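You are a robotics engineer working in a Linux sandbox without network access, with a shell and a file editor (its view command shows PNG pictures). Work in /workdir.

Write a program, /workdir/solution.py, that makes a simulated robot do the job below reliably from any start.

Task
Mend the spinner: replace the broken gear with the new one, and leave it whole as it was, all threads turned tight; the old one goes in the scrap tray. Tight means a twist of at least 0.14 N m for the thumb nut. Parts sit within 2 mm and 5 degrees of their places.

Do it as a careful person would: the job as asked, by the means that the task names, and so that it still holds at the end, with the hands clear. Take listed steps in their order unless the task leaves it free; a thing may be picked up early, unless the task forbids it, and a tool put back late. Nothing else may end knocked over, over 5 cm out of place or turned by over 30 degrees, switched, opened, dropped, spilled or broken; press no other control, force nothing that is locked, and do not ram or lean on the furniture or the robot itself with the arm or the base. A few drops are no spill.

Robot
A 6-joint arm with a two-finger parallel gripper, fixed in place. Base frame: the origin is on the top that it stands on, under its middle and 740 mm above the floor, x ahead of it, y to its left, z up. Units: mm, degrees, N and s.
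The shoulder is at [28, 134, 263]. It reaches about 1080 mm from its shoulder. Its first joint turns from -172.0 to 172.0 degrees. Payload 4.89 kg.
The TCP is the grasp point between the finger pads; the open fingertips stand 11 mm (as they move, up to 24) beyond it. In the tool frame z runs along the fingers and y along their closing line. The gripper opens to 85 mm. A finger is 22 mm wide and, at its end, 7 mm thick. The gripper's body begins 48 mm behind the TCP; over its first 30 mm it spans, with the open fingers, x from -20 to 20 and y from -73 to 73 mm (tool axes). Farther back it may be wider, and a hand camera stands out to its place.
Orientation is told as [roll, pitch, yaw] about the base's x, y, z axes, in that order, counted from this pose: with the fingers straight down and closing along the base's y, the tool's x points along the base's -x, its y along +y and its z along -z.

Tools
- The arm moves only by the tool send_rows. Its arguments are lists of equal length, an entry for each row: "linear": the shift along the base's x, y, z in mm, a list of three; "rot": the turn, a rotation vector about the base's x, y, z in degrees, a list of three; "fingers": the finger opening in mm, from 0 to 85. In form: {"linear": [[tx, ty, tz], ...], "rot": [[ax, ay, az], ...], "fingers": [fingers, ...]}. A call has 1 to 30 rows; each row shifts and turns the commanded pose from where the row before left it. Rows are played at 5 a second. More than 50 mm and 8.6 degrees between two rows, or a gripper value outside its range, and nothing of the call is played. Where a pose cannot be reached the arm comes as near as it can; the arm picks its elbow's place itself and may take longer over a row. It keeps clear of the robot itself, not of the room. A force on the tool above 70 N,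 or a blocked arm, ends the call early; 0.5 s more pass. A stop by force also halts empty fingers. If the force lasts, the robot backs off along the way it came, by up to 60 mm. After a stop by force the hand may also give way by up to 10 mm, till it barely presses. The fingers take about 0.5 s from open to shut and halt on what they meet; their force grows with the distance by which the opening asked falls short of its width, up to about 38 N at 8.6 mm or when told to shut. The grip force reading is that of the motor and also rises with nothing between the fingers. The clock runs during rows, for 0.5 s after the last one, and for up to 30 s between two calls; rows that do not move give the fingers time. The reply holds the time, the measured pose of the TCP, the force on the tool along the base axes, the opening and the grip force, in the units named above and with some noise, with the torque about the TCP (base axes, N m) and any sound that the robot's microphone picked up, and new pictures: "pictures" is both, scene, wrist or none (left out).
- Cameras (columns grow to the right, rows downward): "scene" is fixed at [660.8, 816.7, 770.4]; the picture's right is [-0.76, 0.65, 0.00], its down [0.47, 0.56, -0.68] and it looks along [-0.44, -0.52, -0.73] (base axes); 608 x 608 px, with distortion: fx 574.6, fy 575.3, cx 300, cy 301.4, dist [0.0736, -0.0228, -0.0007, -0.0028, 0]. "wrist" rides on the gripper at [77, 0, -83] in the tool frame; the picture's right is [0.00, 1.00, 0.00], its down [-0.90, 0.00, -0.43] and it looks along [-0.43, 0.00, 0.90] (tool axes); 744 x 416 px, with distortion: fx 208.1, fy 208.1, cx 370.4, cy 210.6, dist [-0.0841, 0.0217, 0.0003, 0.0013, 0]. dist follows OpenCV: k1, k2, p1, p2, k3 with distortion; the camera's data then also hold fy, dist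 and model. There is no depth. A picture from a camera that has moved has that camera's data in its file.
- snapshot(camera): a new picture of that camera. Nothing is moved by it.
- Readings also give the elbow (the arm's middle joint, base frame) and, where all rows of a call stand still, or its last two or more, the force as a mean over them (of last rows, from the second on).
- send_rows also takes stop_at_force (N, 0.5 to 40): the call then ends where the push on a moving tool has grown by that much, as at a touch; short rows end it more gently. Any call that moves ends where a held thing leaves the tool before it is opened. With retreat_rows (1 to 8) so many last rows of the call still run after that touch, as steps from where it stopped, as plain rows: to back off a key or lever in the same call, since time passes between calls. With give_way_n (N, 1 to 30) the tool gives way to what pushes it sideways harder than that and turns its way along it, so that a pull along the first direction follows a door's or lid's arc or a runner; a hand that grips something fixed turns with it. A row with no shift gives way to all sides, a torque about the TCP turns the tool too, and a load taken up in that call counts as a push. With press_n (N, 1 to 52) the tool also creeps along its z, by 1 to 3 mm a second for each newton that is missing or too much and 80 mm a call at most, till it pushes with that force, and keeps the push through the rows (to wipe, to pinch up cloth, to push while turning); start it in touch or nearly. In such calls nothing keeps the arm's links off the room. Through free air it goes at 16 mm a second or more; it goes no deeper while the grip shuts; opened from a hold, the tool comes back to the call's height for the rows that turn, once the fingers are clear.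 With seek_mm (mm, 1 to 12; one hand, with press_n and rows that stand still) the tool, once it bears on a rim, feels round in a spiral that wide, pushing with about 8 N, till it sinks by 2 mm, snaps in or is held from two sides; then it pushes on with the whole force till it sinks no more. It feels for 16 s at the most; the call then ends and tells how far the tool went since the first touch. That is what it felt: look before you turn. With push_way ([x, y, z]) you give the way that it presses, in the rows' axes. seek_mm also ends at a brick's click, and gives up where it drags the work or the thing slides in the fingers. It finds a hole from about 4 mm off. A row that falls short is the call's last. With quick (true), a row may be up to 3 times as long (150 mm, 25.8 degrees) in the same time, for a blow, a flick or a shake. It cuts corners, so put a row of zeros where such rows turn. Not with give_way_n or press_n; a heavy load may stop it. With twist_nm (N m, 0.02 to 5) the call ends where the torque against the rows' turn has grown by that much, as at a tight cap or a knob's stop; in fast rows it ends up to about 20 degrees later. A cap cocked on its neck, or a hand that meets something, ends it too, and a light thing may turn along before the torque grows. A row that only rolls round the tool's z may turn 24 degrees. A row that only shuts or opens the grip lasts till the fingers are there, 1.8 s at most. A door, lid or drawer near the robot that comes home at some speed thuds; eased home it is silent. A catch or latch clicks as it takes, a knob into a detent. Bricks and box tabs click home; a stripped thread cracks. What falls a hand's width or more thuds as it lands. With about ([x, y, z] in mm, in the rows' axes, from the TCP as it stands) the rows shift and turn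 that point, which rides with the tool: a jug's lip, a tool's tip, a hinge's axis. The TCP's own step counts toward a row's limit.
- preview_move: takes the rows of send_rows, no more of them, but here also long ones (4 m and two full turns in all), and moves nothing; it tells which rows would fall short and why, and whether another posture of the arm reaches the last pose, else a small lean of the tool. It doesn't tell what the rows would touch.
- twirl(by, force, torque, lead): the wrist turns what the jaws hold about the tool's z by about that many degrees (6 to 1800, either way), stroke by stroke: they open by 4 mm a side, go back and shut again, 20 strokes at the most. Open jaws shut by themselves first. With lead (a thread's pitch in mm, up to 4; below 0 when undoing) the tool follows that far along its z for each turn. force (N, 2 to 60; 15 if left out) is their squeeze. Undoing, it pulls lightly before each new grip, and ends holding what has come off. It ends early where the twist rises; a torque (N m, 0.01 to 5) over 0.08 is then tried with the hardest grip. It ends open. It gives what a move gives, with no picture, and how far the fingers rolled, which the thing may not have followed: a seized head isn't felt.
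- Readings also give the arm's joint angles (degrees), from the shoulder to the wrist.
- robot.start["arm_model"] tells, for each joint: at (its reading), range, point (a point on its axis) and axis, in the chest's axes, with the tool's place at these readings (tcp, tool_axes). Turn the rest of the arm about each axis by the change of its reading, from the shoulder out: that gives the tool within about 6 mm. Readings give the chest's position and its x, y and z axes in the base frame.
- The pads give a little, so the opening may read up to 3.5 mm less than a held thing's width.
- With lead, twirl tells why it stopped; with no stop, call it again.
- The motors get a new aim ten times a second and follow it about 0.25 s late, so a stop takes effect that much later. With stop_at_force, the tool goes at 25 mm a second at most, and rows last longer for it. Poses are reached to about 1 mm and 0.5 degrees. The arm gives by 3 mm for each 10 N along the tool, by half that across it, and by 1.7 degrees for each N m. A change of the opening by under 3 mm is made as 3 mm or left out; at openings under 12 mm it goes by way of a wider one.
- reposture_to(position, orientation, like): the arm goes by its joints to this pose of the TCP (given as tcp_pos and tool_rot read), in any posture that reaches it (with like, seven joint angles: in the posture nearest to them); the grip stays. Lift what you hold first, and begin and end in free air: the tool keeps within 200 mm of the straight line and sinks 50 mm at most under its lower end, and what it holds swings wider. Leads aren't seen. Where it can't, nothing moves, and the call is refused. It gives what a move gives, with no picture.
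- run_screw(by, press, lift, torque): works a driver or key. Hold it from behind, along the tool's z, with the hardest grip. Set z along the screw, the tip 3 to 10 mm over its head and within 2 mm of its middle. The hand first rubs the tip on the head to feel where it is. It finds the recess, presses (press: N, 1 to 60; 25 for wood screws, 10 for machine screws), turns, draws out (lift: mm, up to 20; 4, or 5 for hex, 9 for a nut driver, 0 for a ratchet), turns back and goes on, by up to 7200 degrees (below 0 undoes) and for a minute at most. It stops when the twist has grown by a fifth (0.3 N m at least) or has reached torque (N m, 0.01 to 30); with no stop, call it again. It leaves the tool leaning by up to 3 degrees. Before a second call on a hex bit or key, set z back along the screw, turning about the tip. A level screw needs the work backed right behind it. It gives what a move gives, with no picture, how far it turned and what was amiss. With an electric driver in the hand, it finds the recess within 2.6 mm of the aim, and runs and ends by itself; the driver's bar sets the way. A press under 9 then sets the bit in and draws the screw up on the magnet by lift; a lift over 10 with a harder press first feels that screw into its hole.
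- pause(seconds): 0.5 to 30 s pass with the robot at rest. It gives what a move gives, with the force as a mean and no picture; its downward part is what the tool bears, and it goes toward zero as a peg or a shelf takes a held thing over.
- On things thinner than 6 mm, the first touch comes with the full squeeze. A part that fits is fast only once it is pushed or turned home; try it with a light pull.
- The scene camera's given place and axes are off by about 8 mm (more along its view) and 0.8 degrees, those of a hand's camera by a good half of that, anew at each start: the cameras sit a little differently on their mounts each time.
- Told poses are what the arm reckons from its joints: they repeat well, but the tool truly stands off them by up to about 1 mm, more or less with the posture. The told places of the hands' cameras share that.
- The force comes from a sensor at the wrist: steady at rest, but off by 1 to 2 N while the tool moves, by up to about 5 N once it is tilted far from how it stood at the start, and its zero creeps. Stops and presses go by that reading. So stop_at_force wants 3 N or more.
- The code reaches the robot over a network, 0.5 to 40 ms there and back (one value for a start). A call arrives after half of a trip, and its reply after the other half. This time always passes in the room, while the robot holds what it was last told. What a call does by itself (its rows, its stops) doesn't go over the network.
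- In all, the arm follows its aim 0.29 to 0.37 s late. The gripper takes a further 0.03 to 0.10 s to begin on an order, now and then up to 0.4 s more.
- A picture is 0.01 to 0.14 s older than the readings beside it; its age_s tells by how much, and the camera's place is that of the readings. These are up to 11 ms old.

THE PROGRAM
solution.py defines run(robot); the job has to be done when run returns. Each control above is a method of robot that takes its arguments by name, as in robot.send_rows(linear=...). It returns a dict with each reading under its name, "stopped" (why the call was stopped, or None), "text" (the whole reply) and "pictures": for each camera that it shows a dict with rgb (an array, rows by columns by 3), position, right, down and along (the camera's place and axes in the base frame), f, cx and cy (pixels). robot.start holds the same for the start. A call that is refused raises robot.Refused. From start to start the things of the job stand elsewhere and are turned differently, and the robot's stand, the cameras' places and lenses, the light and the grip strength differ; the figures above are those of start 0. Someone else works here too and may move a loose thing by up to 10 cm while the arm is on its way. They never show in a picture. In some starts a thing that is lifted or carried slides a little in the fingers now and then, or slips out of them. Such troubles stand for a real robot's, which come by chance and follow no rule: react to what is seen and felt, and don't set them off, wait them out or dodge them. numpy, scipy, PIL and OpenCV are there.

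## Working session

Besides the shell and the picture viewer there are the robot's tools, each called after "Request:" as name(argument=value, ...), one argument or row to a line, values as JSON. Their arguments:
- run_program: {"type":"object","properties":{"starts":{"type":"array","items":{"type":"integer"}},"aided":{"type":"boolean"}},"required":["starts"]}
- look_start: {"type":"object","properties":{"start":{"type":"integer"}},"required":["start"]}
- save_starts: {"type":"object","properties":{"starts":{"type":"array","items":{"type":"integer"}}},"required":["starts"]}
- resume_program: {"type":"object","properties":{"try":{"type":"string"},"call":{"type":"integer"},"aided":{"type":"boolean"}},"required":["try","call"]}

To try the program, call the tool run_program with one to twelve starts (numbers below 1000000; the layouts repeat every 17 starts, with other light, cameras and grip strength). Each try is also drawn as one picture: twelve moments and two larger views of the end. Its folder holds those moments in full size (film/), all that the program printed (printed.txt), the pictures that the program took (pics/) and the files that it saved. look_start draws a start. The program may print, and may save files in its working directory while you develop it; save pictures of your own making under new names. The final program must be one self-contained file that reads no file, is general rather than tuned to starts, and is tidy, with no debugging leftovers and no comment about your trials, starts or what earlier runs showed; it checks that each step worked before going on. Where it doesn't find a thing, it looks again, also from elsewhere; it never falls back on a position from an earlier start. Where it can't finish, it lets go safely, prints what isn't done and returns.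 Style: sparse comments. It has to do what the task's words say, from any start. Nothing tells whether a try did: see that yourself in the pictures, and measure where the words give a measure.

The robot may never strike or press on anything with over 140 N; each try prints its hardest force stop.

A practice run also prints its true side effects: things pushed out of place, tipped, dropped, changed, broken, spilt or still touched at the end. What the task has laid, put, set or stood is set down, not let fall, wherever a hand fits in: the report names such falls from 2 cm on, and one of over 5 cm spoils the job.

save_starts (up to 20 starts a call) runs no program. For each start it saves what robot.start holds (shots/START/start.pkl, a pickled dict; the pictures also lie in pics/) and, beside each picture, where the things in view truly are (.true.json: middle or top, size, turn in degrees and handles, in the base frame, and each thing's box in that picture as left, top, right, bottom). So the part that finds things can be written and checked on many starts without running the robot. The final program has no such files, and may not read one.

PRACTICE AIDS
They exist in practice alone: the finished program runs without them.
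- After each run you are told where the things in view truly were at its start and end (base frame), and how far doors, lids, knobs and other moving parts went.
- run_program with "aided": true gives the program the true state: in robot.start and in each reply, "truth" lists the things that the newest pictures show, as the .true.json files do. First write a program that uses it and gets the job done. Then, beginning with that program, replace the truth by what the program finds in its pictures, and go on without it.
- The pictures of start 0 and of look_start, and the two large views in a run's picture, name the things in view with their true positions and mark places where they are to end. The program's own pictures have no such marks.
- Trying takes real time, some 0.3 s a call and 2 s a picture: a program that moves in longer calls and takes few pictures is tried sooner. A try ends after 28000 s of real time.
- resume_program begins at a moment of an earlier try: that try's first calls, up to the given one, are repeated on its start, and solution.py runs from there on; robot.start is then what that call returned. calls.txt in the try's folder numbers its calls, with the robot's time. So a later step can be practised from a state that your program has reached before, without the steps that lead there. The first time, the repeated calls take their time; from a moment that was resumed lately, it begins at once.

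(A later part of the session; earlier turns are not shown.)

Request:
run_program(
  starts=[1,2,3,4,5,6,8,9,10,13,14,15],
  aided=true,
)

```text
start 1: the program ran to its end; ended at 40 s after 17 calls; force stops 0; side effects: spinner gear is still touched; picture: runs/009_start1/film.png
truly, at the start (base frame, mm): crank gear middle [428.0, 386.0, 33.0], turned 45.0 degrees; new gear middle [452.0, 214.0, 19.0], turned -66.0 degrees; colour wheel middle [518.0, 476.0, 33.0], turned 45.0 degrees; thumb nut middle [428.0, 386.0, 59.0], turned 45.0 degrees; thumb nut middle [479.0, 437.0, 59.0], turned 45.0 degrees; thumb nut middle [518.0, 476.0, 59.0], turned 45.0 degrees; broken gear middle [479.0, 437.0, 33.0], turned 45.0 degrees; scrap tray top [240.0, 269.0, 4.0], turned 49.0 degrees; leaflet middle [132.0, 445.0, 133.0], turned 42.0 degrees
truly, at the end (base frame, mm): crank gear middle [428.0, 386.0, 33.0], turned 45.0 degrees; new gear middle [453.0, 214.0, 100.0], turned -66.0 degrees; colour wheel middle [518.0, 476.0, 33.0], turned 45.0 degrees; thumb nut middle [428.0, 386.0, 59.0], turned 45.0 degrees; thumb nut middle [479.0, 437.0, 59.0], turned 45.0 degrees; thumb nut middle [518.0, 476.0, 59.0], turned 45.0 degrees; broken gear middle [479.0, 437.0, 33.0], turned 45.0 degrees; scrap tray top [240.0, 269.0, 4.0], turned 49.0 degrees; scrap tray middle [240.0, 269.0, 15.0], turned 49.0 degrees; leaflet middle [132.0, 445.0, 133.0], turned 42.0 degrees
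 r[-0.3, 0.2, 135.1] | F[0.37, -0.36, 0.01] | T[0.04, 0.04, 0.0] | w85.3 | g0.0
       new gear [452.0, 214.0, 19.0] -66.0 0
       scrap tray [240.0, 269.0, 15.0] 49.0 0
6 go[512.23 389.62 125.  ] t16.6 | p[511.4, 390.1, 125.1] | r[0.1, -0.2, -44.9] | F[-0.53, 0.02, 0.12] | T[-0.03, -0.1, 0.01] | w85.3 | g0.1
       new gear [452.0, 214.0, 19.0] -66.0 0
       scrap tray [240.0, 269.0, 15.0] 49.0 0
7 go[479. 437. 125.] t20.0 | p[480.0, 437.2, 125.0] | r[0.0, 0.3, 44.6] | F[-0.12, -0.21, -0.04] | T[0.04, 0.0, 0.0] | w85.3 | g0.0
       new gear [452.0, 214.0, 19.0] -66.0 0
       scrap tray [240.0, 269.0, 15.0] 49.0 0
8 go[280.31 309.31 160.  ] t22.2 | p[279.6, 309.3, 159.7] | r[0.4, 0.0, 45.1] | F[-0.36, -0.14, -0.29] | T[-0.08, 0.0, 0.0] | w85.3 | g0.0
       new gear [452.0, 214.0, 19.0] -66.0 0
       scrap tray [240.0, 269.0, 15.0] 49.0 0
9 go[492.31 254.31 125.  ] t24.2 | p[492.4, 254.2, 125.2] | r[-0.2, 0.0, 45.1] | F[0.75, -0.26, 0.01] | T[-0.02, -0.04, 0.0] | w36.0 | g0.1
       new gear [452.0, 214.0, 19.0] -66.0 0
       scrap tray [240.0, 269.0, 15.0] 49.0 0
10 go[452. 214.  80.] t25.9 | p[451.6, 214.0, 80.6] | r[-0.3, 0.0, 45.1] | F[-0.35, -0.13, -0.14] | T[0.0, -0.06, 0.01] | w36.0 | g0.1
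       new gear [452.0, 214.0, 19.0] -66.0 0
11 go[452. 214.  44.] t27.3 | p[451.7, 214.1, 43.7] | r[0.5, 0.0, 45.1] | F[0.09, 0.16, 0.2] | T[-0.06, 0.0, 0.01] | w36.0 | g0.2
12 rows[0, 0, 0]0 t28.7 | p[451.7, 214.1, 44.0] | r[0.4, 0.0, 45.1] | F[-0.28, -0.08, 0.9] | T[0.01, -0.05, 0.01] | w20.7 | g34.0
       new gear [452.0, 214.0, 19.0] -66.0 0
13 go[452. 214. 125.] t30.4 | p[452.4, 214.0, 124.5] | r[-0.3, 0.0, 45.1] | F[-0.2, -0.04, -0.15] | T[-0.05, 0.0, -0.02] | w20.7 | g34.3
       new gear [452.0, 214.0, 100.0] -66.0 0
14 go[570.92 345.08 125.  ] t32.6 | p[571.2, 344.4, 124.8] | r[0.2, 0.0, 45.1] | F[0.09, 0.52, -0.28] | T[-0.01, -0.08, -0.01] | w20.7 | g34.5
       new gear [571.0, 345.0, 100.0] -66.0 0
15 go[452. 214. 125.] t34.8 | p[451.6, 214.4, 124.8] | r[-0.1, 0.1, 44.6] | F[-0.45, -0.41, -0.24] | T[-0.03, -0.04, 0.01] | w20.7 | g34.1
       new gear [451.0, 214.0, 100.0] -67.0 0
16 go[606.28 380.43 125.  ] t37.4 | p[605.9, 380.8, 125.0] | r[0.2, -0.1, 45.0] | F[0.2, -0.03, -0.18] | T[0.09, -0.04, 0.01] | w20.7 | g34.6
       new gear [606.0, 381.0, 100.0] -66.0 0
17 go[452. 214. 125.] t40.1 | p[452.5, 213.6, 125.0] | r[-0.2, 0.0, 45.0] | F[-0.56, -0.21, -0.5] | T[-0.04, -0.07, 0.0] | w20.7 | g34.3
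       new gear [453.0, 214.0, 100.0] -66.0 0

start 2: the program ran to its end; ended at 45 s after 17 calls; force stops 0; side effects: spinner gear is still touched; picture: runs/009_start2/film.png
truly, at the start (base frame, mm): crank gear middle [130.0, 575.0, 33.0], turned 90.0 degrees; new gear middle [255.0, 363.0, 19.0], turned -115.0 degrees; colour wheel middle [130.0, 703.0, 33.0], turned 90.0 degrees; thumb nut middle [130.0, 575.0, 59.0], turned 90.0 degrees; thumb nut middle [130.0, 648.0, 59.0], turned 90.0 degrees; thumb nut middle [130.0, 703.0, 59.0], turned 90.0 degrees; broken gear middle [130.0, 648.0, 33.0], turned 90.0 degrees; scrap tray top [80.0, 360.0, 4.0], turned 94.0 degrees
truly, at the end (base frame, mm): crank gear middle [130.0, 575.0, 33.0], turned 90.0 degrees; new gear middle [255.0, 363.0, 84.0], turned -109.0 degrees; colour wheel middle [130.0, 703.0, 33.0], turned 90.0 degrees; thumb nut middle [130.0, 575.0, 59.0], turned 90.0 degrees; thumb nut middle [130.0, 648.0, 59.0], turned 90.0 degrees; thumb nut middle [130.0, 703.0, 59.0], turned 90.0 degrees; broken gear middle [130.0, 648.0, 33.0], turned 90.0 degrees; scrap tray top [80.0, 360.0, 4.0], turned 94.0 degrees; scrap tray middle [80.0, 360.0, 15.0], turned 94.0 degrees; leaflet middle [-177.0, 503.0, 133.0], turned 80.0 degrees
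6, 125.0] | r[-0.3, -0.4, 180.0] | F[-0.9, 0.32, -0.95] | T[-0.07, -0.13, 0.01] | w85.1 | g0.1
       new gear [255.0, 363.0, 19.0] -115.0 0
       scrap tray [80.0, 360.0, 15.0] 94.0 0
6 go[187. 638. 125.] t17.6 | p[186.8, 638.7, 125.1] | r[0.3, 0.2, -0.1] | F[-0.92, 0.92, -0.96] | T[-0.17, -0.16, 0.0] | w85.1 | g0.0
       new gear [255.0, 363.0, 19.0] -115.0 0
       scrap tray [80.0, 360.0, 15.0] 94.0 0
7 go[130. 648. 125.] t21.1 | p[130.3, 648.3, 124.8] | r[-0.2, -0.2, 89.9] | F[-0.44, 0.45, -0.93] | T[0.01, -0.07, 0.01] | w85.1 | g0.0
       new gear [255.0, 363.0, 19.0] -115.0 0
       scrap tray [80.0, 360.0, 15.0] 94.0 0
8 go[ 80. 417. 160.] t23.5 | p[80.4, 416.6, 160.7] | r[0.2, 0.1, 89.9] | F[-0.72, -0.63, -1.36] | T[-0.06, -0.07, 0.0] | w85.1 | g0.0
       new gear [255.0, 363.0, 19.0] -115.0 0
       scrap tray [80.0, 360.0, 15.0] 94.0 0
9 go[255. 420. 125.] t25.4 | p[254.4, 420.0, 125.0] | r[-0.3, 0.2, 90.2] | F[0.04, 0.51, -0.87] | T[-0.08, -0.16, 0.0] | w36.0 | g0.0
       new gear [255.0, 363.0, 19.0] -115.0 0
       scrap tray [80.0, 360.0, 15.0] 94.0 0
10 go[255. 363.  80.] t27.1 | p[254.9, 362.7, 80.3] | r[0.0, -0.2, 90.2] | F[-0.32, -0.06, -1.13] | T[-0.04, -0.05, 0.0] | w36.0 | g0.1
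       new gear [255.0, 363.0, 19.0] -115.0 0
11 go[255. 363.  44.] t28.6 | p[254.9, 363.5, 44.1] | r[0.2, 0.0, 89.8] | F[-0.24, 0.7, -0.78] | T[-0.1, -0.03, 0.01] | w36.0 | g0.0
12 rows[0, 0, 0]0 t30.1 | p[254.9, 363.5, 44.2] | r[0.2, 0.0, 89.8] | F[-0.6, 0.56, -0.66] | T[-0.08, -0.08, 0.01] | w20.8 | g34.8
       new gear [255.0, 363.0, 19.0] -115.0 0
13 go[255. 363. 125.] t31.8 | p[255.2, 362.8, 124.4] | r[0.2, 0.0, 89.8] | F[-1.02, -0.29, -1.85] | T[0.09, -0.07, -0.01] | w20.8 | g33.8
       new gear [255.0, 363.0, 84.0] -111.0 1
14 go[260. 648. 125.] t34.9 | p[259.9, 648.0, 125.6] | r[-0.2, 0.1, 90.3] | F[-0.84, 0.87, -2.01] | T[-0.06, -0.13, 0.01] | w20.3 | g34.3
       new gear [260.0, 648.0, 85.0] -109.0 1
15 go[255. 363. 125.] t38.0 | p[254.5, 363.3, 124.0] | r[0.2, 0.0, 89.8] | F[-0.82, -0.23, -1.43] | T[-0.09, -0.1, 0.01] | w20.3 | g33.6
       new gear [255.0, 363.0, 84.0] -109.0 0
16 go[260. 698. 125.] t41.5 | p[260.5, 697.6, 126.0] | r[-0.2, 0.0, 90.2] | F[-0.53, 0.52, -1.64] | T[-0.01, -0.09, 0.0] | w20.3 | g34.4
       new gear [261.0, 698.0, 86.0] -109.0 1
17 go[255. 363. 125.] t45.0 | p[254.8, 363.0, 124.7] | r[-0.2, 0.0, 90.2] | F[-0.66, -0.05, -1.73] | T[-0.04, -0.07, -0.01] | w20.3 | g34.3
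       new gear [255.0, 363.0, 84.0] -109.0 1

start 3: the program ran to its end; ended at 44 s after 17 calls; force stops 0; side effects: spinner gear is still touched; picture: runs/009_start3/film.png
truly, at the start (base frame, mm): crank gear middle [180.0, 575.0, 33.0], turned 90.0 degrees; new gear middle [267.0, 421.0, 19.0], turned -50.0 degrees; colour wheel middle [180.0, 703.0, 33.0], turned 90.0 degrees; thumb nut middle [180.0, 575.0, 59.0], turned 90.0 degrees; thumb nut middle [180.0, 648.0, 59.0], turned 90.0 degrees; thumb nut middle [180.0, 703.0, 59.0], turned 90.0 degrees; broken gear middle [180.0, 648.0, 33.0], turned 90.0 degrees; scrap tray top [130.0, 360.0, 4.0], turned 94.0 degrees; leaflet middle [-84.0, 413.0, 133.0], turned 84.0 degrees; scrap tray middle [130.0, 360.0, 15.0], turned 94.0 degrees
truly, at the end (base frame, mm): crank gear middle [180.0, 575.0, 33.0], turned 90.0 degrees; new gear middle [269.0, 422.0, 101.0], turned -50.0 degrees; colour wheel middle [180.0, 703.0, 33.0], turned 90.0 degrees; thumb nut middle [180.0, 648.0, 59.0], turned 90.0 degrees; scrap tray top [130.0, 360.0, 4.0], turned 94.0 degrees; scrap tray middle [130.0, 360.0, 15.0], turned 94.0 degrees; leaflet middle [-84.0, 413.0, 133.0], turned 84.0 degrees
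o[103. 638. 125.] t12.3 | p[102.8, 637.6, 125.1] | r[0.0, 0.0, -179.9] | F[1.09, 0.29, 0.02] | T[0.01, 0.18, 0.0] | w85.3 | g0.0
       new gear [267.0, 421.0, 19.0] -50.0 0
       scrap tray [130.0, 360.0, 15.0] 94.0 0
6 go[237. 638. 125.] t18.0 | p[236.7, 637.1, 124.9] | r[-0.1, 0.0, 0.1] | F[0.11, -0.53, 0.41] | T[0.03, 0.01, 0.0] | w85.3 | g0.0
       new gear [267.0, 421.0, 19.0] -50.0 0
       scrap tray [130.0, 360.0, 15.0] 94.0 0
7 go[180. 648. 125.] t21.5 | p[179.8, 647.9, 125.1] | r[-0.1, 0.0, 89.9] | F[1.32, -0.12, 0.68] | T[0.03, 0.23, 0.01] | w85.3 | g0.0
       new gear [267.0, 421.0, 19.0] -50.0 0
       scrap tray [130.0, 360.0, 15.0] 94.0 0
8 go[130. 417. 160.] t23.8 | p[129.9, 417.0, 159.9] | r[-0.1, 0.0, 89.8] | F[0.86, -0.97, 0.31] | T[0.0, 0.08, 0.01] | w85.3 | g0.0
       new gear [267.0, 421.0, 19.0] -50.0 0
       scrap tray [130.0, 360.0, 15.0] 94.0 0
9 go[267. 478. 125.] t25.7 | p[267.1, 478.1, 124.6] | r[0.3, 0.2, 90.4] | F[0.81, 0.93, 0.65] | T[-0.12, 0.0, 0.01] | w36.3 | g0.1
       new gear [267.0, 421.0, 19.0] -50.0 0
       scrap tray [130.0, 360.0, 15.0] 94.0 0
10 go[267. 421.  80.] t27.4 | p[266.8, 420.4, 81.1] | r[-0.1, -0.1, 89.9] | F[0.91, 0.65, 0.63] | T[-0.14, 0.09, 0.01] | w36.3 | g0.1
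       new gear [267.0, 421.0, 19.0] -50.0 0
11 go[267. 421.  44.] t28.9 | p[268.0, 421.3, 43.2] | r[-0.1, 0.0, 89.9] | F[0.3, 0.13, 0.06] | T[0.01, -0.08, 0.01] | w36.3 | g0.0
12 rows[0, 0, 0]0 t30.4 | p[268.0, 421.3, 43.3] | r[0.0, 0.0, 89.9] | F[0.0, -0.29, 0.37] | T[0.02, 0.04, 0.01] | w20.8 | g37.0
       new gear [268.0, 421.0, 19.0] -50.0 0
13 go[268. 421. 125.] t32.1 | p[267.6, 421.2, 125.0] | r[-0.1, 0.0, 89.9] | F[1.02, 0.26, -0.45] | T[-0.11, 0.2, 0.0] | w20.8 | g36.3
       new gear [268.0, 421.0, 101.0] -50.0 0
14 go[310. 648. 125.] t34.8 | p[310.0, 648.1, 124.6] | r[0.2, -0.2, 89.9] | F[0.98, 0.72, -0.68] | T[-0.03, 0.09, 0.0] | w20.8 | g36.8
       new gear [310.0, 648.0, 101.0] -50.0 0
15 go[268. 421. 125.] t37.6 | p[268.5, 421.1, 125.4] | r[-0.1, 0.2, 90.4] | F[0.84, 0.23, -0.13] | T[-0.14, 0.17, 0.01] | w20.8 | g36.5
       new gear [269.0, 421.0, 101.0] -50.0 0
16 go[310. 698. 125.] t40.7 | p[310.4, 698.2, 125.7] | r[0.1, 0.1, 89.9] | F[1.13, 0.24, -0.58] | T[0.05, 0.14, 0.02] | w20.8 | g36.6
       new gear [311.0, 698.0, 102.0] -50.0 0
17 go[268. 421. 125.] t43.8 | p[268.6, 421.4, 125.1] | r[0.1, -0.1, 89.9] | F[0.71, -0.24, -0.22] | T[-0.05, 0.13, 0.0] | w20.8 | g36.5
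       new gear [269.0, 422.0, 101.0] -50.0 0

start 4: the program ran to its end; ended at 46 s after 17 calls; force stops 0; side effects: spinner gear is still touched; picture: runs/009_start4/film.png
truly, at the start (base frame, mm): crank gear middle [80.0, 575.0, 33.0], turned 90.0 degrees; new gear middle [214.0, 440.0, 19.0], turned -89.0 degrees; colour wheel middle [80.0, 703.0, 33.0], turned 90.0 degrees; thumb nut middle [80.0, 575.0, 59.0], turned 90.0 degrees; thumb nut middle [80.0, 648.0, 59.0], turned 90.0 degrees; thumb nut middle [80.0, 703.0, 59.0], turned 90.0 degrees; broken gear middle [80.0, 648.0, 33.0], turned 90.0 degrees; scrap tray top [30.0, 360.0, 4.0], turned 94.0 degrees; leaflet middle [-223.0, 554.0, 133.0], turned 97.0 degrees
truly, at the end (base frame, mm): crank gear middle [80.0, 575.0, 33.0], turned 90.0 degrees; new gear middle [171.0, 359.0, 100.0], turned -89.0 degrees; colour wheel middle [80.0, 703.0, 33.0], turned 90.0 degrees; thumb nut middle [80.0, 575.0, 59.0], turned 90.0 degrees; thumb nut middle [80.0, 648.0, 59.0], turned 90.0 degrees; thumb nut middle [80.0, 703.0, 59.0], turned 90.0 degrees; broken gear middle [80.0, 648.0, 33.0], turned 90.0 degrees; scrap tray top [30.0, 360.0, 4.0], turned 94.0 degrees; scrap tray middle [30.0, 360.0, 15.0], turned 94.0 degrees; leaflet middle [-223.0, 554.0, 133.0], turned 97.0 degrees
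p[3.0, 638.5, 124.8] | r[0.1, 0.1, -179.7] | F[-0.22, 0.02, 0.49] | T[0.02, -0.03, 0.0] | w85.3 | g0.0
       new gear [214.0, 440.0, 19.0] -89.0 0
       scrap tray [30.0, 360.0, 15.0] 94.0 0
6 go[137. 638. 125.] t17.9 | p[136.4, 638.9, 124.9] | r[0.3, 0.1, -0.2] | F[-0.78, 0.22, 0.45] | T[-0.06, -0.07, -0.02] | w85.3 | g0.0
       new gear [214.0, 440.0, 19.0] -89.0 0
       scrap tray [30.0, 360.0, 15.0] 94.0 0
7 go[ 80. 648. 125.] t21.4 | p[79.4, 648.0, 124.7] | r[-0.2, -0.2, 90.1] | F[-0.19, 0.29, 0.08] | T[-0.01, -0.05, -0.01] | w85.3 | g0.0
       new gear [214.0, 440.0, 19.0] -89.0 0
       scrap tray [30.0, 360.0, 15.0] 94.0 0
8 go[ 30. 417. 160.] t23.8 | p[30.7, 416.6, 160.0] | r[0.3, 0.1, 90.1] | F[-0.42, -0.87, 0.21] | T[0.04, -0.06, -0.02] | w85.3 | g0.1
       new gear [214.0, 440.0, 19.0] -89.0 0
       scrap tray [30.0, 360.0, 15.0] 94.0 0
9 go[214. 497. 125.] t25.9 | p[214.7, 497.8, 125.2] | r[-0.2, -0.2, 90.1] | F[0.08, 0.45, 0.17] | T[-0.02, -0.11, -0.01] | w36.5 | g0.1
       new gear [214.0, 440.0, 19.0] -89.0 0
       scrap tray [30.0, 360.0, 15.0] 94.0 0
10 go[214. 440.  80.] t27.7 | p[213.6, 439.4, 80.2] | r[0.2, 0.0, 90.1] | F[-0.24, 0.23, 0.09] | T[-0.1, -0.05, 0.0] | w36.5 | g0.0
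       new gear [171.0, 359.0, 19.0] -89.0 0
11 go[171. 359.  44.] t29.6 | p[171.6, 359.4, 43.6] | r[-0.1, 0.5, 89.6] | F[-0.22, -0.53, 0.34] | T[0.05, -0.02, -0.01] | w36.5 | g0.1
12 rows[0, 0, 0]0 t31.1 | p[171.6, 359.4, 43.7] | r[-0.1, 0.5, 89.6] | F[-0.18, -0.39, 0.72] | T[0.07, 0.0, -0.01] | w20.8 | g31.6
       new gear [172.0, 359.0, 19.0] -89.0 0
13 go[172. 359. 125.] t32.9 | p[171.3, 359.0, 125.1] | r[-0.3, -0.3, 90.1] | F[-0.36, -0.39, -0.32] | T[-0.01, -0.03, 0.0] | w20.8 | g31.8
       new gear [171.0, 359.0, 101.0] -88.0 1
14 go[210. 648. 125.] t36.0 | p[210.9, 647.9, 125.3] | r[0.2, 0.0, 90.1] | F[-0.22, 0.52, -0.44] | T[-0.01, -0.05, 0.0] | w20.8 | g31.4
       new gear [211.0, 648.0, 100.0] -88.0 0
15 go[172. 359. 125.] t39.2 | p[171.6, 358.7, 124.8] | r[0.2, 0.0, 90.1] | F[-0.11, -0.41, -0.33] | T[-0.08, -0.03, 0.0] | w20.8 | g32.0
       new gear [171.0, 358.0, 100.0] -88.0 0
16 go[210. 698. 125.] t42.7 | p[209.9, 698.6, 124.9] | r[-0.3, -0.1, 90.1] | F[-0.47, 0.33, -0.2] | T[-0.03, -0.11, 0.0] | w20.8 | g31.3
       new gear [210.0, 698.0, 100.0] -88.0 1
17 go[172. 359. 125.] t46.3 | p[171.1, 359.1, 124.6] | r[0.1, 0.2, 89.6] | F[-0.03, -0.6, -0.01] | T[-0.06, -0.02, -0.01] | w20.8 | g31.4
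       new gear [171.0, 359.0, 100.0] -89.0 0

start 5: the program ran to its end; ended at 41 s after 17 calls; force stops 0; side effects: spinner gear is still touched; picture: runs/009_start5/film.png
truly, at the start (base frame, mm): crank gear middle [80.0, 575.0, 33.0], turned 90.0 degrees; new gear middle [222.0, 450.0, 19.0], turned 145.0 degrees; colour wheel middle [80.0, 703.0, 33.0], turned 90.0 degrees; thumb nut middle [80.0, 575.0, 59.0], turned 90.0 degrees; thumb nut middle [80.0, 648.0, 59.0], turned 90.0 degrees; thumb nut middle [80.0, 703.0, 59.0], turned 90.0 degrees; broken gear middle [80.0, 648.0, 33.0], turned 90.0 degrees; scrap tray top [30.0, 360.0, 4.0], turned 94.0 degrees; scrap tray middle [30.0, 360.0, 15.0], turned 94.0 degrees
truly, at the end (base frame, mm): crank gear middle [80.0, 575.0, 33.0], turned 90.0 degrees; new gear middle [245.0, 534.0, 100.0], turned 140.0 degrees; colour wheel middle [80.0, 703.0, 33.0], turned 90.0 degrees; thumb nut middle [80.0, 575.0, 59.0], turned 90.0 degrees; thumb nut middle [80.0, 648.0, 59.0], turned 90.0 degrees; thumb nut middle [80.0, 703.0, 59.0], turned 90.0 degrees; broken gear middle [80.0, 648.0, 33.0], turned 90.0 degrees; scrap tray top [30.0, 360.0, 4.0], turned 94.0 degrees; scrap tray middle [30.0, 360.0, 15.0], turned 94.0 degrees
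  3. 638. 125.] t11.9 | p[3.4, 638.0, 125.4] | r[-0.1, 0.2, 179.9] | F[0.31, -0.11, 0.1] | T[-0.01, 0.08, -0.01] | w85.3 | g0.1
       new gear [222.0, 450.0, 19.0] 145.0 0
       scrap tray [30.0, 360.0, 15.0] 94.0 0
6 go[137. 638. 125.] t17.6 | p[136.9, 638.4, 125.2] | r[0.2, 0.2, 0.3] | F[-0.24, 0.0, -0.03] | T[-0.01, -0.04, -0.01] | w85.3 | g0.1
       new gear [222.0, 450.0, 19.0] 145.0 0
       scrap tray [30.0, 360.0, 15.0] 94.0 0
7 go[ 80. 648. 125.] t21.1 | p[80.2, 647.7, 125.3] | r[-0.3, -0.3, 89.8] | F[0.46, -0.24, 0.06] | T[0.06, 0.05, 0.0] | w85.3 | g0.1
       new gear [222.0, 450.0, 19.0] 145.0 0
       scrap tray [30.0, 360.0, 15.0] 94.0 0
8 go[ 30. 417. 160.] t23.4 | p[29.7, 416.3, 159.8] | r[0.0, 0.1, 89.8] | F[0.18, -0.76, 0.01] | T[-0.01, 0.03, -0.01] | w85.3 | g0.1
       new gear [222.0, 450.0, 19.0] 145.0 0
       scrap tray [30.0, 360.0, 15.0] 94.0 0
9 go[222. 507. 125.] t25.5 | p[222.7, 507.1, 124.9] | r[0.0, 0.1, 89.9] | F[0.63, 0.16, 0.28] | T[0.06, -0.01, 0.0] | w36.0 | g0.0
       new gear [222.0, 450.0, 19.0] 145.0 0
       scrap tray [30.0, 360.0, 15.0] 94.0 0
10 go[222. 450.  80.] t27.2 | p[221.0, 450.2, 79.9] | r[0.2, 0.0, 90.2] | F[0.32, -0.36, 0.28] | T[0.02, -0.01, 0.0] | w36.0 | g0.2
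       new gear [244.0, 534.0, 19.0] 140.0 0
11 go[244. 534.  44.] t29.1 | p[244.9, 533.7, 44.0] | r[-0.1, 0.0, 90.2] | F[-0.05, 0.02, -0.03] | T[0.08, -0.04, -0.01] | w36.0 | g0.1
12 rows[0, 0, 0]0 t30.6 | p[244.9, 533.6, 44.1] | r[-0.1, 0.0, 90.2] | F[0.02, -0.74, 0.84] | T[0.06, 0.02, 0.0] | w20.4 | g35.5
       new gear [244.0, 534.0, 19.0] 140.0 0
13 go[244. 534. 125.] t32.3 | p[244.1, 534.3, 125.0] | r[0.1, 0.2, 89.7] | F[-0.33, -0.42, -0.47] | T[0.07, -0.02, 0.0] | w20.4 | g35.2
       new gear [244.0, 535.0, 100.0] 139.0 0
14 go[210. 648. 125.] t34.2 | p[209.7, 648.4, 125.3] | r[0.2, -0.3, 90.2] | F[0.13, 0.0, -0.31] | T[0.09, 0.0, 0.0] | w20.4 | g34.7
       new gear [209.0, 649.0, 100.0] 140.0 0
15 go[244. 534. 125.] t36.1 | p[244.6, 534.1, 124.7] | r[-0.3, 0.0, 90.2] | F[0.14, -0.54, -0.32] | T[0.02, -0.02, -0.01] | w20.4 | g35.0
       new gear [244.0, 534.0, 100.0] 140.0 0
16 go[210. 698. 125.] t38.4 | p[209.5, 697.8, 124.6] | r[0.1, -0.1, 89.7] | F[-0.04, 0.13, -0.32] | T[0.08, 0.03, 0.0] | w20.4 | g35.2
       new gear [209.0, 698.0, 100.0] 139.0 0
17 go[244. 534. 125.] t40.7 | p[245.1, 533.5, 125.3] | r[0.1, 0.3, 90.2] | F[0.15, -0.36, -0.26] | T[-0.01, 0.0, 0.0] | w20.4 | g34.7
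       new gear [245.0, 534.0, 100.0] 140.0 0

start 6: the program ran to its end; ended at 42 s after 17 calls; force stops 0; side effects: spinner gear is still touched; picture: runs/009_start6/film.png
truly, at the start (base frame, mm): crank gear middle [130.0, 575.0, 33.0], turned 90.0 degrees; new gear middle [227.0, 435.0, 19.0], turned -116.0 degrees; colour wheel middle [130.0, 703.0, 33.0], turned 90.0 degrees; thumb nut middle [130.0, 575.0, 59.0], turned 90.0 degrees; thumb nut middle [130.0, 648.0, 59.0], turned 90.0 degrees; thumb nut middle [130.0, 703.0, 59.0], turned 90.0 degrees; broken gear middle [130.0, 648.0, 33.0], turned 90.0 degrees; scrap tray top [80.0, 360.0, 4.0], turned 94.0 degrees; leaflet middle [-167.0, 416.0, 133.0], turned 82.0 degrees; scrap tray middle [80.0, 360.0, 15.0], turned 94.0 degrees
truly, at the end (base frame, mm): crank gear middle [130.0, 575.0, 33.0], turned 90.0 degrees; new gear middle [227.0, 433.0, 101.0], turned -116.0 degrees; scrap tray top [80.0, 360.0, 4.0], turned 94.0 degrees; scrap tray middle [80.0, 360.0, 15.0], turned 94.0 degrees; leaflet middle [-167.0, 416.0, 133.0], turned 82.0 degrees
53. 638. 125.] t11.5 | p[52.9, 638.0, 125.0] | r[0.0, 0.1, 179.9] | F[0.79, 0.24, 0.4] | T[-0.03, 0.15, 0.01] | w85.2 | g0.1
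       new gear [227.0, 435.0, 19.0] -116.0 0
       scrap tray [80.0, 360.0, 15.0] 94.0 0
6 go[187. 638. 125.] t17.2 | p[186.6, 638.8, 125.7] | r[0.2, 0.2, 0.4] | F[0.1, -0.27, 0.79] | T[0.04, -0.03, 0.0] | w85.2 | g0.0
       new gear [227.0, 435.0, 19.0] -116.0 0
       scrap tray [80.0, 360.0, 15.0] 94.0 0
7 go[130. 648. 125.] t20.6 | p[130.5, 648.1, 124.2] | r[-0.1, -0.4, 89.7] | F[-0.36, 0.03, 0.22] | T[0.0, -0.1, 0.0] | w85.2 | g0.1
       new gear [227.0, 435.0, 19.0] -116.0 0
       scrap tray [80.0, 360.0, 15.0] 94.0 0
8 go[ 80. 417. 160.] t22.8 | p[79.4, 416.9, 160.4] | r[-0.1, 0.2, 90.2] | F[0.11, -0.83, 0.76] | T[0.03, 0.0, -0.01] | w85.2 | g0.1
       new gear [227.0, 435.0, 19.0] -116.0 0
       scrap tray [80.0, 360.0, 15.0] 94.0 0
9 go[227. 492. 125.] t24.6 | p[227.4, 491.9, 124.7] | r[0.1, 0.3, 89.7] | F[0.39, -0.23, 0.6] | T[0.05, -0.11, 0.0] | w36.3 | g0.2
       new gear [227.0, 435.0, 19.0] -116.0 0
       scrap tray [80.0, 360.0, 15.0] 94.0 0
10 go[227. 435.  80.] t26.3 | p[226.4, 434.8, 80.2] | r[-0.1, -0.2, 90.2] | F[0.39, 0.28, 0.21] | T[-0.09, 0.02, 0.0] | w36.3 | g0.0
       new gear [227.0, 435.0, 19.0] -116.0 0
11 go[227. 435.  44.] t27.7 | p[227.3, 435.3, 43.4] | r[-0.1, -0.2, 90.2] | F[0.37, 0.24, 0.62] | T[-0.03, 0.04, 0.0] | w36.3 | g0.1
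12 rows[0, 0, 0]0 t29.1 | p[227.4, 435.4, 43.6] | r[0.4, 0.0, 90.2] | F[0.45, -0.41, 1.17] | T[0.07, 0.08, 0.0] | w20.7 | g40.6
       new gear [227.0, 434.0, 19.0] -115.0 0
13 go[227. 434. 125.] t30.7 | p[227.3, 433.5, 125.3] | r[-0.1, -0.2, 89.7] | F[0.64, -0.99, 0.46] | T[0.11, 0.12, -0.01] | w20.7 | g41.9
       new gear [227.0, 433.0, 101.0] -116.0 0
14 go[260. 648. 125.] t33.4 | p[260.0, 648.1, 125.3] | r[-0.1, 0.1, 90.1] | F[0.25, 0.64, 0.04] | T[0.05, 0.08, 0.0] | w20.7 | g41.0
       new gear [260.0, 647.0, 101.0] -115.0 0
15 go[227. 434. 125.] t36.0 | p[227.2, 433.8, 125.0] | r[-0.1, 0.1, 90.1] | F[0.32, -0.56, 0.11] | T[0.0, 0.07, 0.0] | w20.7 | g41.4
       new gear [227.0, 433.0, 100.0] -115.0 1
16 go[260. 698. 125.] t38.8 | p[259.4, 698.4, 124.5] | r[-0.1, 0.1, 90.1] | F[-0.08, 0.72, -0.13] | T[-0.06, -0.03, 0.0] | w20.7 | g41.2
       new gear [260.0, 698.0, 100.0] -115.0 0
17 go[227. 434. 125.] t41.6 | p[227.1, 433.6, 125.8] | r[0.1, -0.3, 89.6] | F[-0.1, -0.92, -0.19] | T[0.05, 0.0, 0.0] | w20.7 | g41.5
       new gear [227.0, 433.0, 101.0] -116.0 0

start 8: the program ran to its end; ended at 40 s after 17 calls; force stops 0; side effects: spinner gear is still touched; picture: runs/009_start8/film.png
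truly, at the start (base frame, mm): crank gear middle [492.0, -322.0, 33.0], turned -45.0 degrees; new gear middle [314.0, -345.0, 19.0], turned 173.0 degrees; colour wheel middle [582.0, -412.0, 33.0], turned -45.0 degrees; thumb nut middle [492.0, -322.0, 59.0], turned -45.0 degrees; thumb nut middle [543.0, -373.0, 59.0], turned -45.0 degrees; thumb nut middle [582.0, -412.0, 59.0], turned -45.0 degrees; broken gear middle [543.0, -373.0, 33.0], turned -45.0 degrees; scrap tray top [375.0, -134.0, 4.0], turned -41.0 degrees; leaflet middle [621.0, -14.0, 133.0], turned -37.0 degrees; scrap tray middle [375.0, -134.0, 15.0], turned -41.0 degrees
truly, at the end (base frame, mm): crank gear middle [492.0, -322.0, 33.0], turned -45.0 degrees; new gear middle [315.0, -345.0, 101.0], turned 174.0 degrees; colour wheel middle [582.0, -412.0, 33.0], turned -45.0 degrees; thumb nut middle [492.0, -322.0, 59.0], turned -45.0 degrees; thumb nut middle [543.0, -373.0, 59.0], turned -45.0 degrees; thumb nut middle [582.0, -412.0, 59.0], turned -45.0 degrees; broken gear middle [543.0, -373.0, 33.0], turned -45.0 degrees; scrap tray top [375.0, -134.0, 4.0], turned -41.0 degrees; scrap tray middle [375.0, -134.0, 15.0], turned -41.0 degrees; leaflet middle [621.0, -14.0, 133.0], turned -37.0 degrees
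       new gear [314.0, -345.0, 19.0] 173.0 0
       scrap tray [375.0, -134.0, 15.0] -41.0 0
6 go[ 495.62 -406.23  125.  ] t16.1 | p[496.4, -405.7, 125.1] | r[0.4, 0.1, -134.9] | F[0.05, 0.13, 0.03] | T[-0.01, 0.04, 0.01] | w85.3 | g0.0
       new gear [314.0, -345.0, 19.0] 173.0 0
       scrap tray [375.0, -134.0, 15.0] -41.0 0
7 go[ 543. -373.  125.] t19.6 | p[543.2, -373.2, 125.0] | r[-0.2, -0.1, -45.0] | F[-0.12, -0.44, 0.04] | T[0.05, -0.02, 0.0] | w85.3 | g0.0
       new gear [314.0, -345.0, 19.0] 173.0 0
       scrap tray [375.0, -134.0, 15.0] -41.0 0
8 go[ 415.31 -174.31  160.  ] t21.8 | p[415.0, -174.8, 159.9] | r[-0.2, -0.1, -45.0] | F[-0.38, 0.19, 0.18] | T[0.06, 0.04, 0.0] | w85.3 | g0.1
       new gear [314.0, -345.0, 19.0] 173.0 0
       scrap tray [375.0, -134.0, 15.0] -41.0 0
9 go[ 354.31 -385.31  125.  ] t23.9 | p[355.3, -385.6, 124.5] | r[0.1, 0.0, -44.9] | F[-0.28, -0.26, -0.14] | T[-0.09, 0.03, 0.01] | w36.0 | g0.1
       new gear [314.0, -345.0, 19.0] 173.0 0
       scrap tray [375.0, -134.0, 15.0] -41.0 0
10 go[ 314. -345.   80.] t25.5 | p[313.6, -344.5, 80.8] | r[0.1, 0.0, -44.9] | F[-0.45, -0.18, -0.01] | T[0.02, -0.02, 0.01] | w36.0 | g0.1
       new gear [314.0, -345.0, 19.0] 173.0 0
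11 go[ 314. -345.   44.] t27.0 | p[314.1, -345.3, 43.5] | r[0.1, 0.0, -44.9] | F[-0.16, -0.12, -0.2] | T[-0.02, -0.01, 0.02] | w36.0 | g0.0
12 rows[0, 0, 0]0 t28.4 | p[314.1, -345.3, 43.6] | r[0.1, 0.0, -45.4] | F[-0.32, 0.16, 0.52] | T[-0.01, 0.0, 0.0] | w20.9 | g31.6
       new gear [314.0, -345.0, 19.0] 173.0 0
13 go[ 314. -345.  125.] t30.1 | p[313.9, -345.3, 125.3] | r[0.2, 0.1, -44.9] | F[-0.28, 0.41, -0.37] | T[0.01, -0.02, -0.02] | w20.9 | g31.7
       new gear [314.0, -345.0, 101.0] 174.0 0
14 go[ 451.08 -464.92  125.  ] t32.5 | p[451.0, -464.7, 125.0] | r[-0.2, 0.0, -44.9] | F[0.0, -0.1, -0.48] | T[-0.05, -0.05, 0.01] | w20.9 | g31.5
       new gear [452.0, -464.0, 100.0] 174.0 0
15 go[ 314. -345.  125.] t35.0 | p[313.8, -344.9, 124.9] | r[-0.2, 0.0, -44.9] | F[-0.28, 0.28, -0.69] | T[0.0, 0.04, 0.02] | w20.9 | g31.5
       new gear [314.0, -345.0, 100.0] 174.0 0
16 go[ 486.43 -500.28  125.  ] t37.6 | p[486.4, -500.5, 124.6] | r[0.2, -0.2, -44.9] | F[0.24, -0.29, -0.69] | T[-0.03, -0.02, 0.01] | w20.9 | g31.5
       new gear [487.0, -500.0, 100.0] 174.0 0
17 go[ 314. -345.  125.] t40.3 | p[314.9, -345.1, 125.6] | r[-0.2, 0.1, -44.9] | F[-0.41, 0.48, -0.55] | T[0.01, 0.03, 0.02] | w20.9 | g31.8
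       new gear [315.0, -345.0, 101.0] 174.0 0

start 9: the program ran to its end; ended at 33 s after 15 calls; force stops 0; side effects: none; picture: runs/009_start9/film.png
truly, at the start (base frame, mm): crank gear middle [315.0, -428.0, 33.0], turned -45.0 degrees; new gear middle [64.0, -337.0, 19.0], turned 104.0 degrees; colour wheel middle [405.0, -518.0, 33.0], turned -45.0 degrees; thumb nut middle [315.0, -428.0, 59.0], turned -45.0 degrees; thumb nut middle [366.0, -479.0, 59.0], turned -45.0 degrees; thumb nut middle [405.0, -518.0, 59.0], turned -45.0 degrees; broken gear middle [366.0, -479.0, 33.0], turned -45.0 degrees; scrap tray top [198.0, -240.0, 4.0], turned -41.0 degrees; leaflet middle [446.0, -179.0, 133.0], turned -34.0 degrees; scrap tray middle [198.0, -240.0, 15.0], turned -41.0 degrees
truly, at the end (base frame, mm): crank gear middle [315.0, -428.0, 33.0], turned -45.0 degrees; new gear middle [64.0, -337.0, 19.0], turned 104.0 degrees; colour wheel middle [405.0, -518.0, 33.0], turned -45.0 degrees; thumb nut middle [315.0, -428.0, 59.0], turned -45.0 degrees; thumb nut middle [366.0, -479.0, 59.0], turned -45.0 degrees; thumb nut middle [405.0, -518.0, 59.0], turned -45.0 degrees; broken gear middle [366.0, -479.0, 33.0], turned -45.0 degrees; scrap tray top [198.0, -240.0, 4.0], turned -41.0 degrees; scrap tray middle [198.0, -240.0, 15.0], turned -41.0 degrees; leaflet middle [446.0, -179.0, 133.0], turned -34.0 degrees
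| T[0.09, -0.04, -0.01] | w85.2 | g0.1
       new gear [64.0, -337.0, 19.0] 104.0 0
       scrap tray [198.0, -240.0, 15.0] -41.0 0
6 go[ 318.62 -512.23  125.  ] t17.6 | p[318.6, -511.9, 125.1] | r[-0.1, 0.1, -134.7] | F[0.42, 0.34, -0.29] | T[-0.07, 0.07, 0.0] | w85.2 | g0.1
       new gear [64.0, -337.0, 19.0] 104.0 0
       scrap tray [198.0, -240.0, 15.0] -41.0 0
7 go[ 366. -479.  125.] t21.1 | p[365.5, -479.5, 125.0] | r[0.0, -0.3, -45.0] | F[-0.33, -0.13, 0.01] | T[0.04, -0.04, -0.01] | w85.2 | g0.0
       new gear [64.0, -337.0, 19.0] 104.0 0
       scrap tray [198.0, -240.0, 15.0] -41.0 0
8 go[ 238.31 -280.31  160.  ] t23.4 | p[238.3, -280.4, 159.8] | r[0.1, 0.1, -45.0] | F[-0.36, 0.29, -0.25] | T[0.06, 0.04, -0.01] | w85.2 | g0.0
       new gear [64.0, -337.0, 19.0] 104.0 0
       scrap tray [198.0, -240.0, 15.0] -41.0 0
9 go[ 104.31 -377.31  125.  ] t25.3 | p[104.3, -377.7, 125.0] | r[0.1, 0.1, -45.0] | F[-0.3, -0.28, -0.05] | T[-0.06, 0.06, 0.0] | w36.4 | g0.0
       new gear [64.0, -337.0, 19.0] 104.0 0
       scrap tray [198.0, -240.0, 15.0] -41.0 0
10 go[  64. -337.   80.] t26.2 | p[95.2, -367.8, 115.0] | r[0.1, 0.1, -45.0] | T[0.03, 0.08, 0.01] | w36.4 | g0.1 | out of reach, approached as far as the arm can: row 1 (row 1: the arm would meet the robot's body; short by 8.0 mm and 0.0 degrees)
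       new gear [64.0, -337.0, 19.0] 104.0 0
11 go[  64. -337.   44.] t27.1 | p[94.5, -367.0, 113.8] | r[0.1, 0.1, -45.0] | T[0.05, 0.04, 0.0] | w36.4 | g0.0 | out of reach, approached as far as the arm can: row 1 (row 1: the arm would meet the robot's body; short by 27.0 mm and 0.0 degrees)
12 rows[0, 0, 0]0 t28.5 | p[94.5, -367.0, 113.8] | r[0.1, 0.1, -45.0] | F[0.28, -0.42, 0.02] | T[0.04, 0.03, 0.0] | w10.4 | g0.1
       new gear [64.0, -337.0, 19.0] 104.0 0
13 go[  64. -337.  125.] t29.4 | p[94.5, -367.0, 113.8] | r[0.1, 0.1, -45.0] | T[0.09, 0.04, 0.0] | w10.4 | g0.0 | out of reach, approached as far as the arm can: row 1 (row 1: the arm would meet the robot's body; short by 22.0 mm and 0.0 degrees)
       new gear [64.0, -337.0, 19.0] 104.0 0
14 rows[0, 0, 0]0 t31.3 | p[94.5, -367.0, 113.8] | r[0.1, 0.1, -45.0] | F[0.25, -0.43, 0.02] | T[0.08, 0.06, 0.0] | w10.4 | g0.0
       new gear [64.0, -337.0, 19.0] 104.0 0
15 go[ 104.31 -377.31  125.  ] t32.6 | p[104.2, -378.1, 124.9] | r[-0.1, -0.3, -45.0] | F[0.07, 0.2, -0.17] | T[-0.04, -0.03, 0.0] | w36.4 | g0.2
       new gear [64.0, -337.0, 19.0] 104.0 0
       scrap tray [198.0, -240.0, 15.0] -41.0 0

start 10: the program ran to its end; ended at 43 s after 17 calls; force stops 0; side effects: spinner gear is still touched; picture: runs/009_start10/film.png
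truly, at the start (base frame, mm): crank gear middle [492.0, -322.0, 33.0], turned -45.0 degrees; new gear middle [276.0, -248.0, 19.0], turned -60.0 degrees; colour wheel middle [582.0, -412.0, 33.0], turned -45.0 degrees; thumb nut middle [492.0, -322.0, 59.0], turned -45.0 degrees; thumb nut middle [543.0, -373.0, 59.0], turned -45.0 degrees; thumb nut middle [582.0, -412.0, 59.0], turned -45.0 degrees; broken gear middle [543.0, -373.0, 33.0], turned -45.0 degrees; scrap tray top [375.0, -134.0, 4.0], turned -41.0 degrees; leaflet middle [591.0, -40.0, 133.0], turned -57.0 degrees; scrap tray middle [375.0, -134.0, 15.0], turned -41.0 degrees
truly, at the end (base frame, mm): crank gear middle [492.0, -322.0, 33.0], turned -45.0 degrees; new gear middle [274.0, -248.0, 101.0], turned -60.0 degrees; colour wheel middle [582.0, -412.0, 33.0], turned -45.0 degrees; thumb nut middle [492.0, -322.0, 59.0], turned -45.0 degrees; thumb nut middle [543.0, -373.0, 59.0], turned -45.0 degrees; thumb nut middle [582.0, -412.0, 59.0], turned -45.0 degrees; broken gear middle [543.0, -373.0, 33.0], turned -45.0 degrees; scrap tray top [375.0, -134.0, 4.0], turned -41.0 degrees; scrap tray middle [375.0, -134.0, 15.0], turned -41.0 degrees; leaflet middle [591.0, -40.0, 133.0], turned -57.0 degrees
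      new gear [276.0, -248.0, 19.0] -60.0 0
       scrap tray [375.0, -134.0, 15.0] -41.0 0
6 go[ 495.62 -406.23  125.  ] t16.3 | p[495.9, -406.3, 125.9] | r[0.3, -0.1, -134.9] | F[-0.03, 0.37, -0.06] | T[-0.06, 0.01, 0.0] | w85.2 | g0.1
       new gear [276.0, -248.0, 19.0] -60.0 0
       scrap tray [375.0, -134.0, 15.0] -41.0 0
7 go[ 543. -373.  125.] t19.8 | p[543.1, -372.2, 124.8] | r[-0.4, 0.0, -45.1] | F[-0.13, -0.07, 0.0] | T[-0.01, -0.06, -0.01] | w85.2 | g0.1
       new gear [276.0, -248.0, 19.0] -60.0 0
       scrap tray [375.0, -134.0, 15.0] -41.0 0
8 go[ 415.31 -174.31  160.  ] t22.1 | p[414.8, -174.3, 159.6] | r[0.3, 0.1, -45.1] | F[-0.7, 0.58, 0.01] | T[0.01, 0.01, -0.03] | w85.2 | g0.1
       new gear [276.0, -248.0, 19.0] -60.0 0
       scrap tray [375.0, -134.0, 15.0] -41.0 0
9 go[ 316.31 -288.31  125.  ] t24.0 | p[316.9, -288.5, 125.2] | r[-0.2, -0.1, -45.0] | F[-0.27, -0.44, 0.0] | T[-0.06, 0.09, 0.01] | w36.0 | g0.1
       new gear [276.0, -248.0, 19.0] -60.0 0
       scrap tray [375.0, -134.0, 15.0] -41.0 0
10 go[ 276. -248.   80.] t25.7 | p[276.2, -247.2, 80.6] | r[0.1, 0.2, -45.0] | F[-0.28, 0.14, -0.02] | T[-0.05, 0.01, 0.0] | w36.0 | g0.1
       new gear [276.0, -248.0, 19.0] -60.0 0
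11 go[ 276. -248.   44.] t27.1 | p[275.6, -248.5, 43.4] | r[0.1, -0.4, -45.0] | F[0.01, -0.03, 0.02] | T[-0.05, -0.01, 0.0] | w36.0 | g0.0
12 rows[0, 0, 0]0 t28.6 | p[275.5, -248.3, 43.6] | r[-0.1, -0.2, -45.0] | F[-0.39, 0.49, 1.52] | T[-0.03, -0.07, -0.02] | w20.4 | g34.6
       new gear [275.0, -248.0, 19.0] -60.0 0
13 go[ 275. -248.  125.] t30.3 | p[275.5, -248.0, 125.2] | r[0.2, 0.0, -45.0] | F[-0.27, 0.64, -0.21] | T[-0.05, 0.0, -0.01] | w20.4 | g34.7
       new gear [275.0, -248.0, 101.0] -60.0 0
14 go[ 451.08 -464.92  125.  ] t33.4 | p[451.0, -465.4, 124.7] | r[0.2, 0.0, -45.0] | F[0.18, -0.09, -0.42] | T[-0.06, -0.04, 0.0] | w20.4 | g35.2
       new gear [451.0, -465.0, 100.0] -60.0 0
15 go[ 275. -248.  125.] t36.5 | p[275.5, -248.6, 124.9] | r[-0.5, 0.0, -45.0] | F[-0.56, 0.49, -0.63] | T[-0.04, -0.03, 0.0] | w20.4 | g35.0
       new gear [275.0, -249.0, 101.0] -60.0 1
16 go[ 486.43 -500.28  125.  ] t39.8 | p[486.3, -499.8, 124.4] | r[0.2, 0.0, -45.0] | F[0.0, -0.16, -0.35] | T[-0.02, 0.0, 0.0] | w20.4 | g34.4
       new gear [486.0, -500.0, 100.0] -60.0 0
17 go[ 275. -248.  125.] t43.0 | p[274.9, -248.4, 125.6] | r[0.2, 0.1, -45.0] | F[-0.3, 0.51, -0.28] | T[-0.03, 0.04, -0.01] | w20.4 | g34.4
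       new gear [274.0, -248.0, 101.0] -60.0 0

start 13: the program ran to its end; ended at 44 s after 17 calls; force stops 0; side effects: spinner gear is still touched; picture: runs/009_start13/film.png
truly, at the start (base frame, mm): crank gear middle [80.0, 575.0, 33.0], turned 90.0 degrees; new gear middle [199.0, 366.0, 19.0], turned -87.0 degrees; colour wheel middle [80.0, 703.0, 33.0], turned 90.0 degrees; thumb nut middle [80.0, 575.0, 59.0], turned 90.0 degrees; thumb nut middle [80.0, 648.0, 59.0], turned 90.0 degrees; thumb nut middle [80.0, 703.0, 59.0], turned 90.0 degrees; broken gear middle [80.0, 648.0, 33.0], turned 90.0 degrees; scrap tray top [30.0, 360.0, 4.0], turned 94.0 degrees; leaflet middle [-236.0, 579.0, 133.0], turned 93.0 degrees; scrap tray middle [30.0, 360.0, 15.0], turned 94.0 degrees
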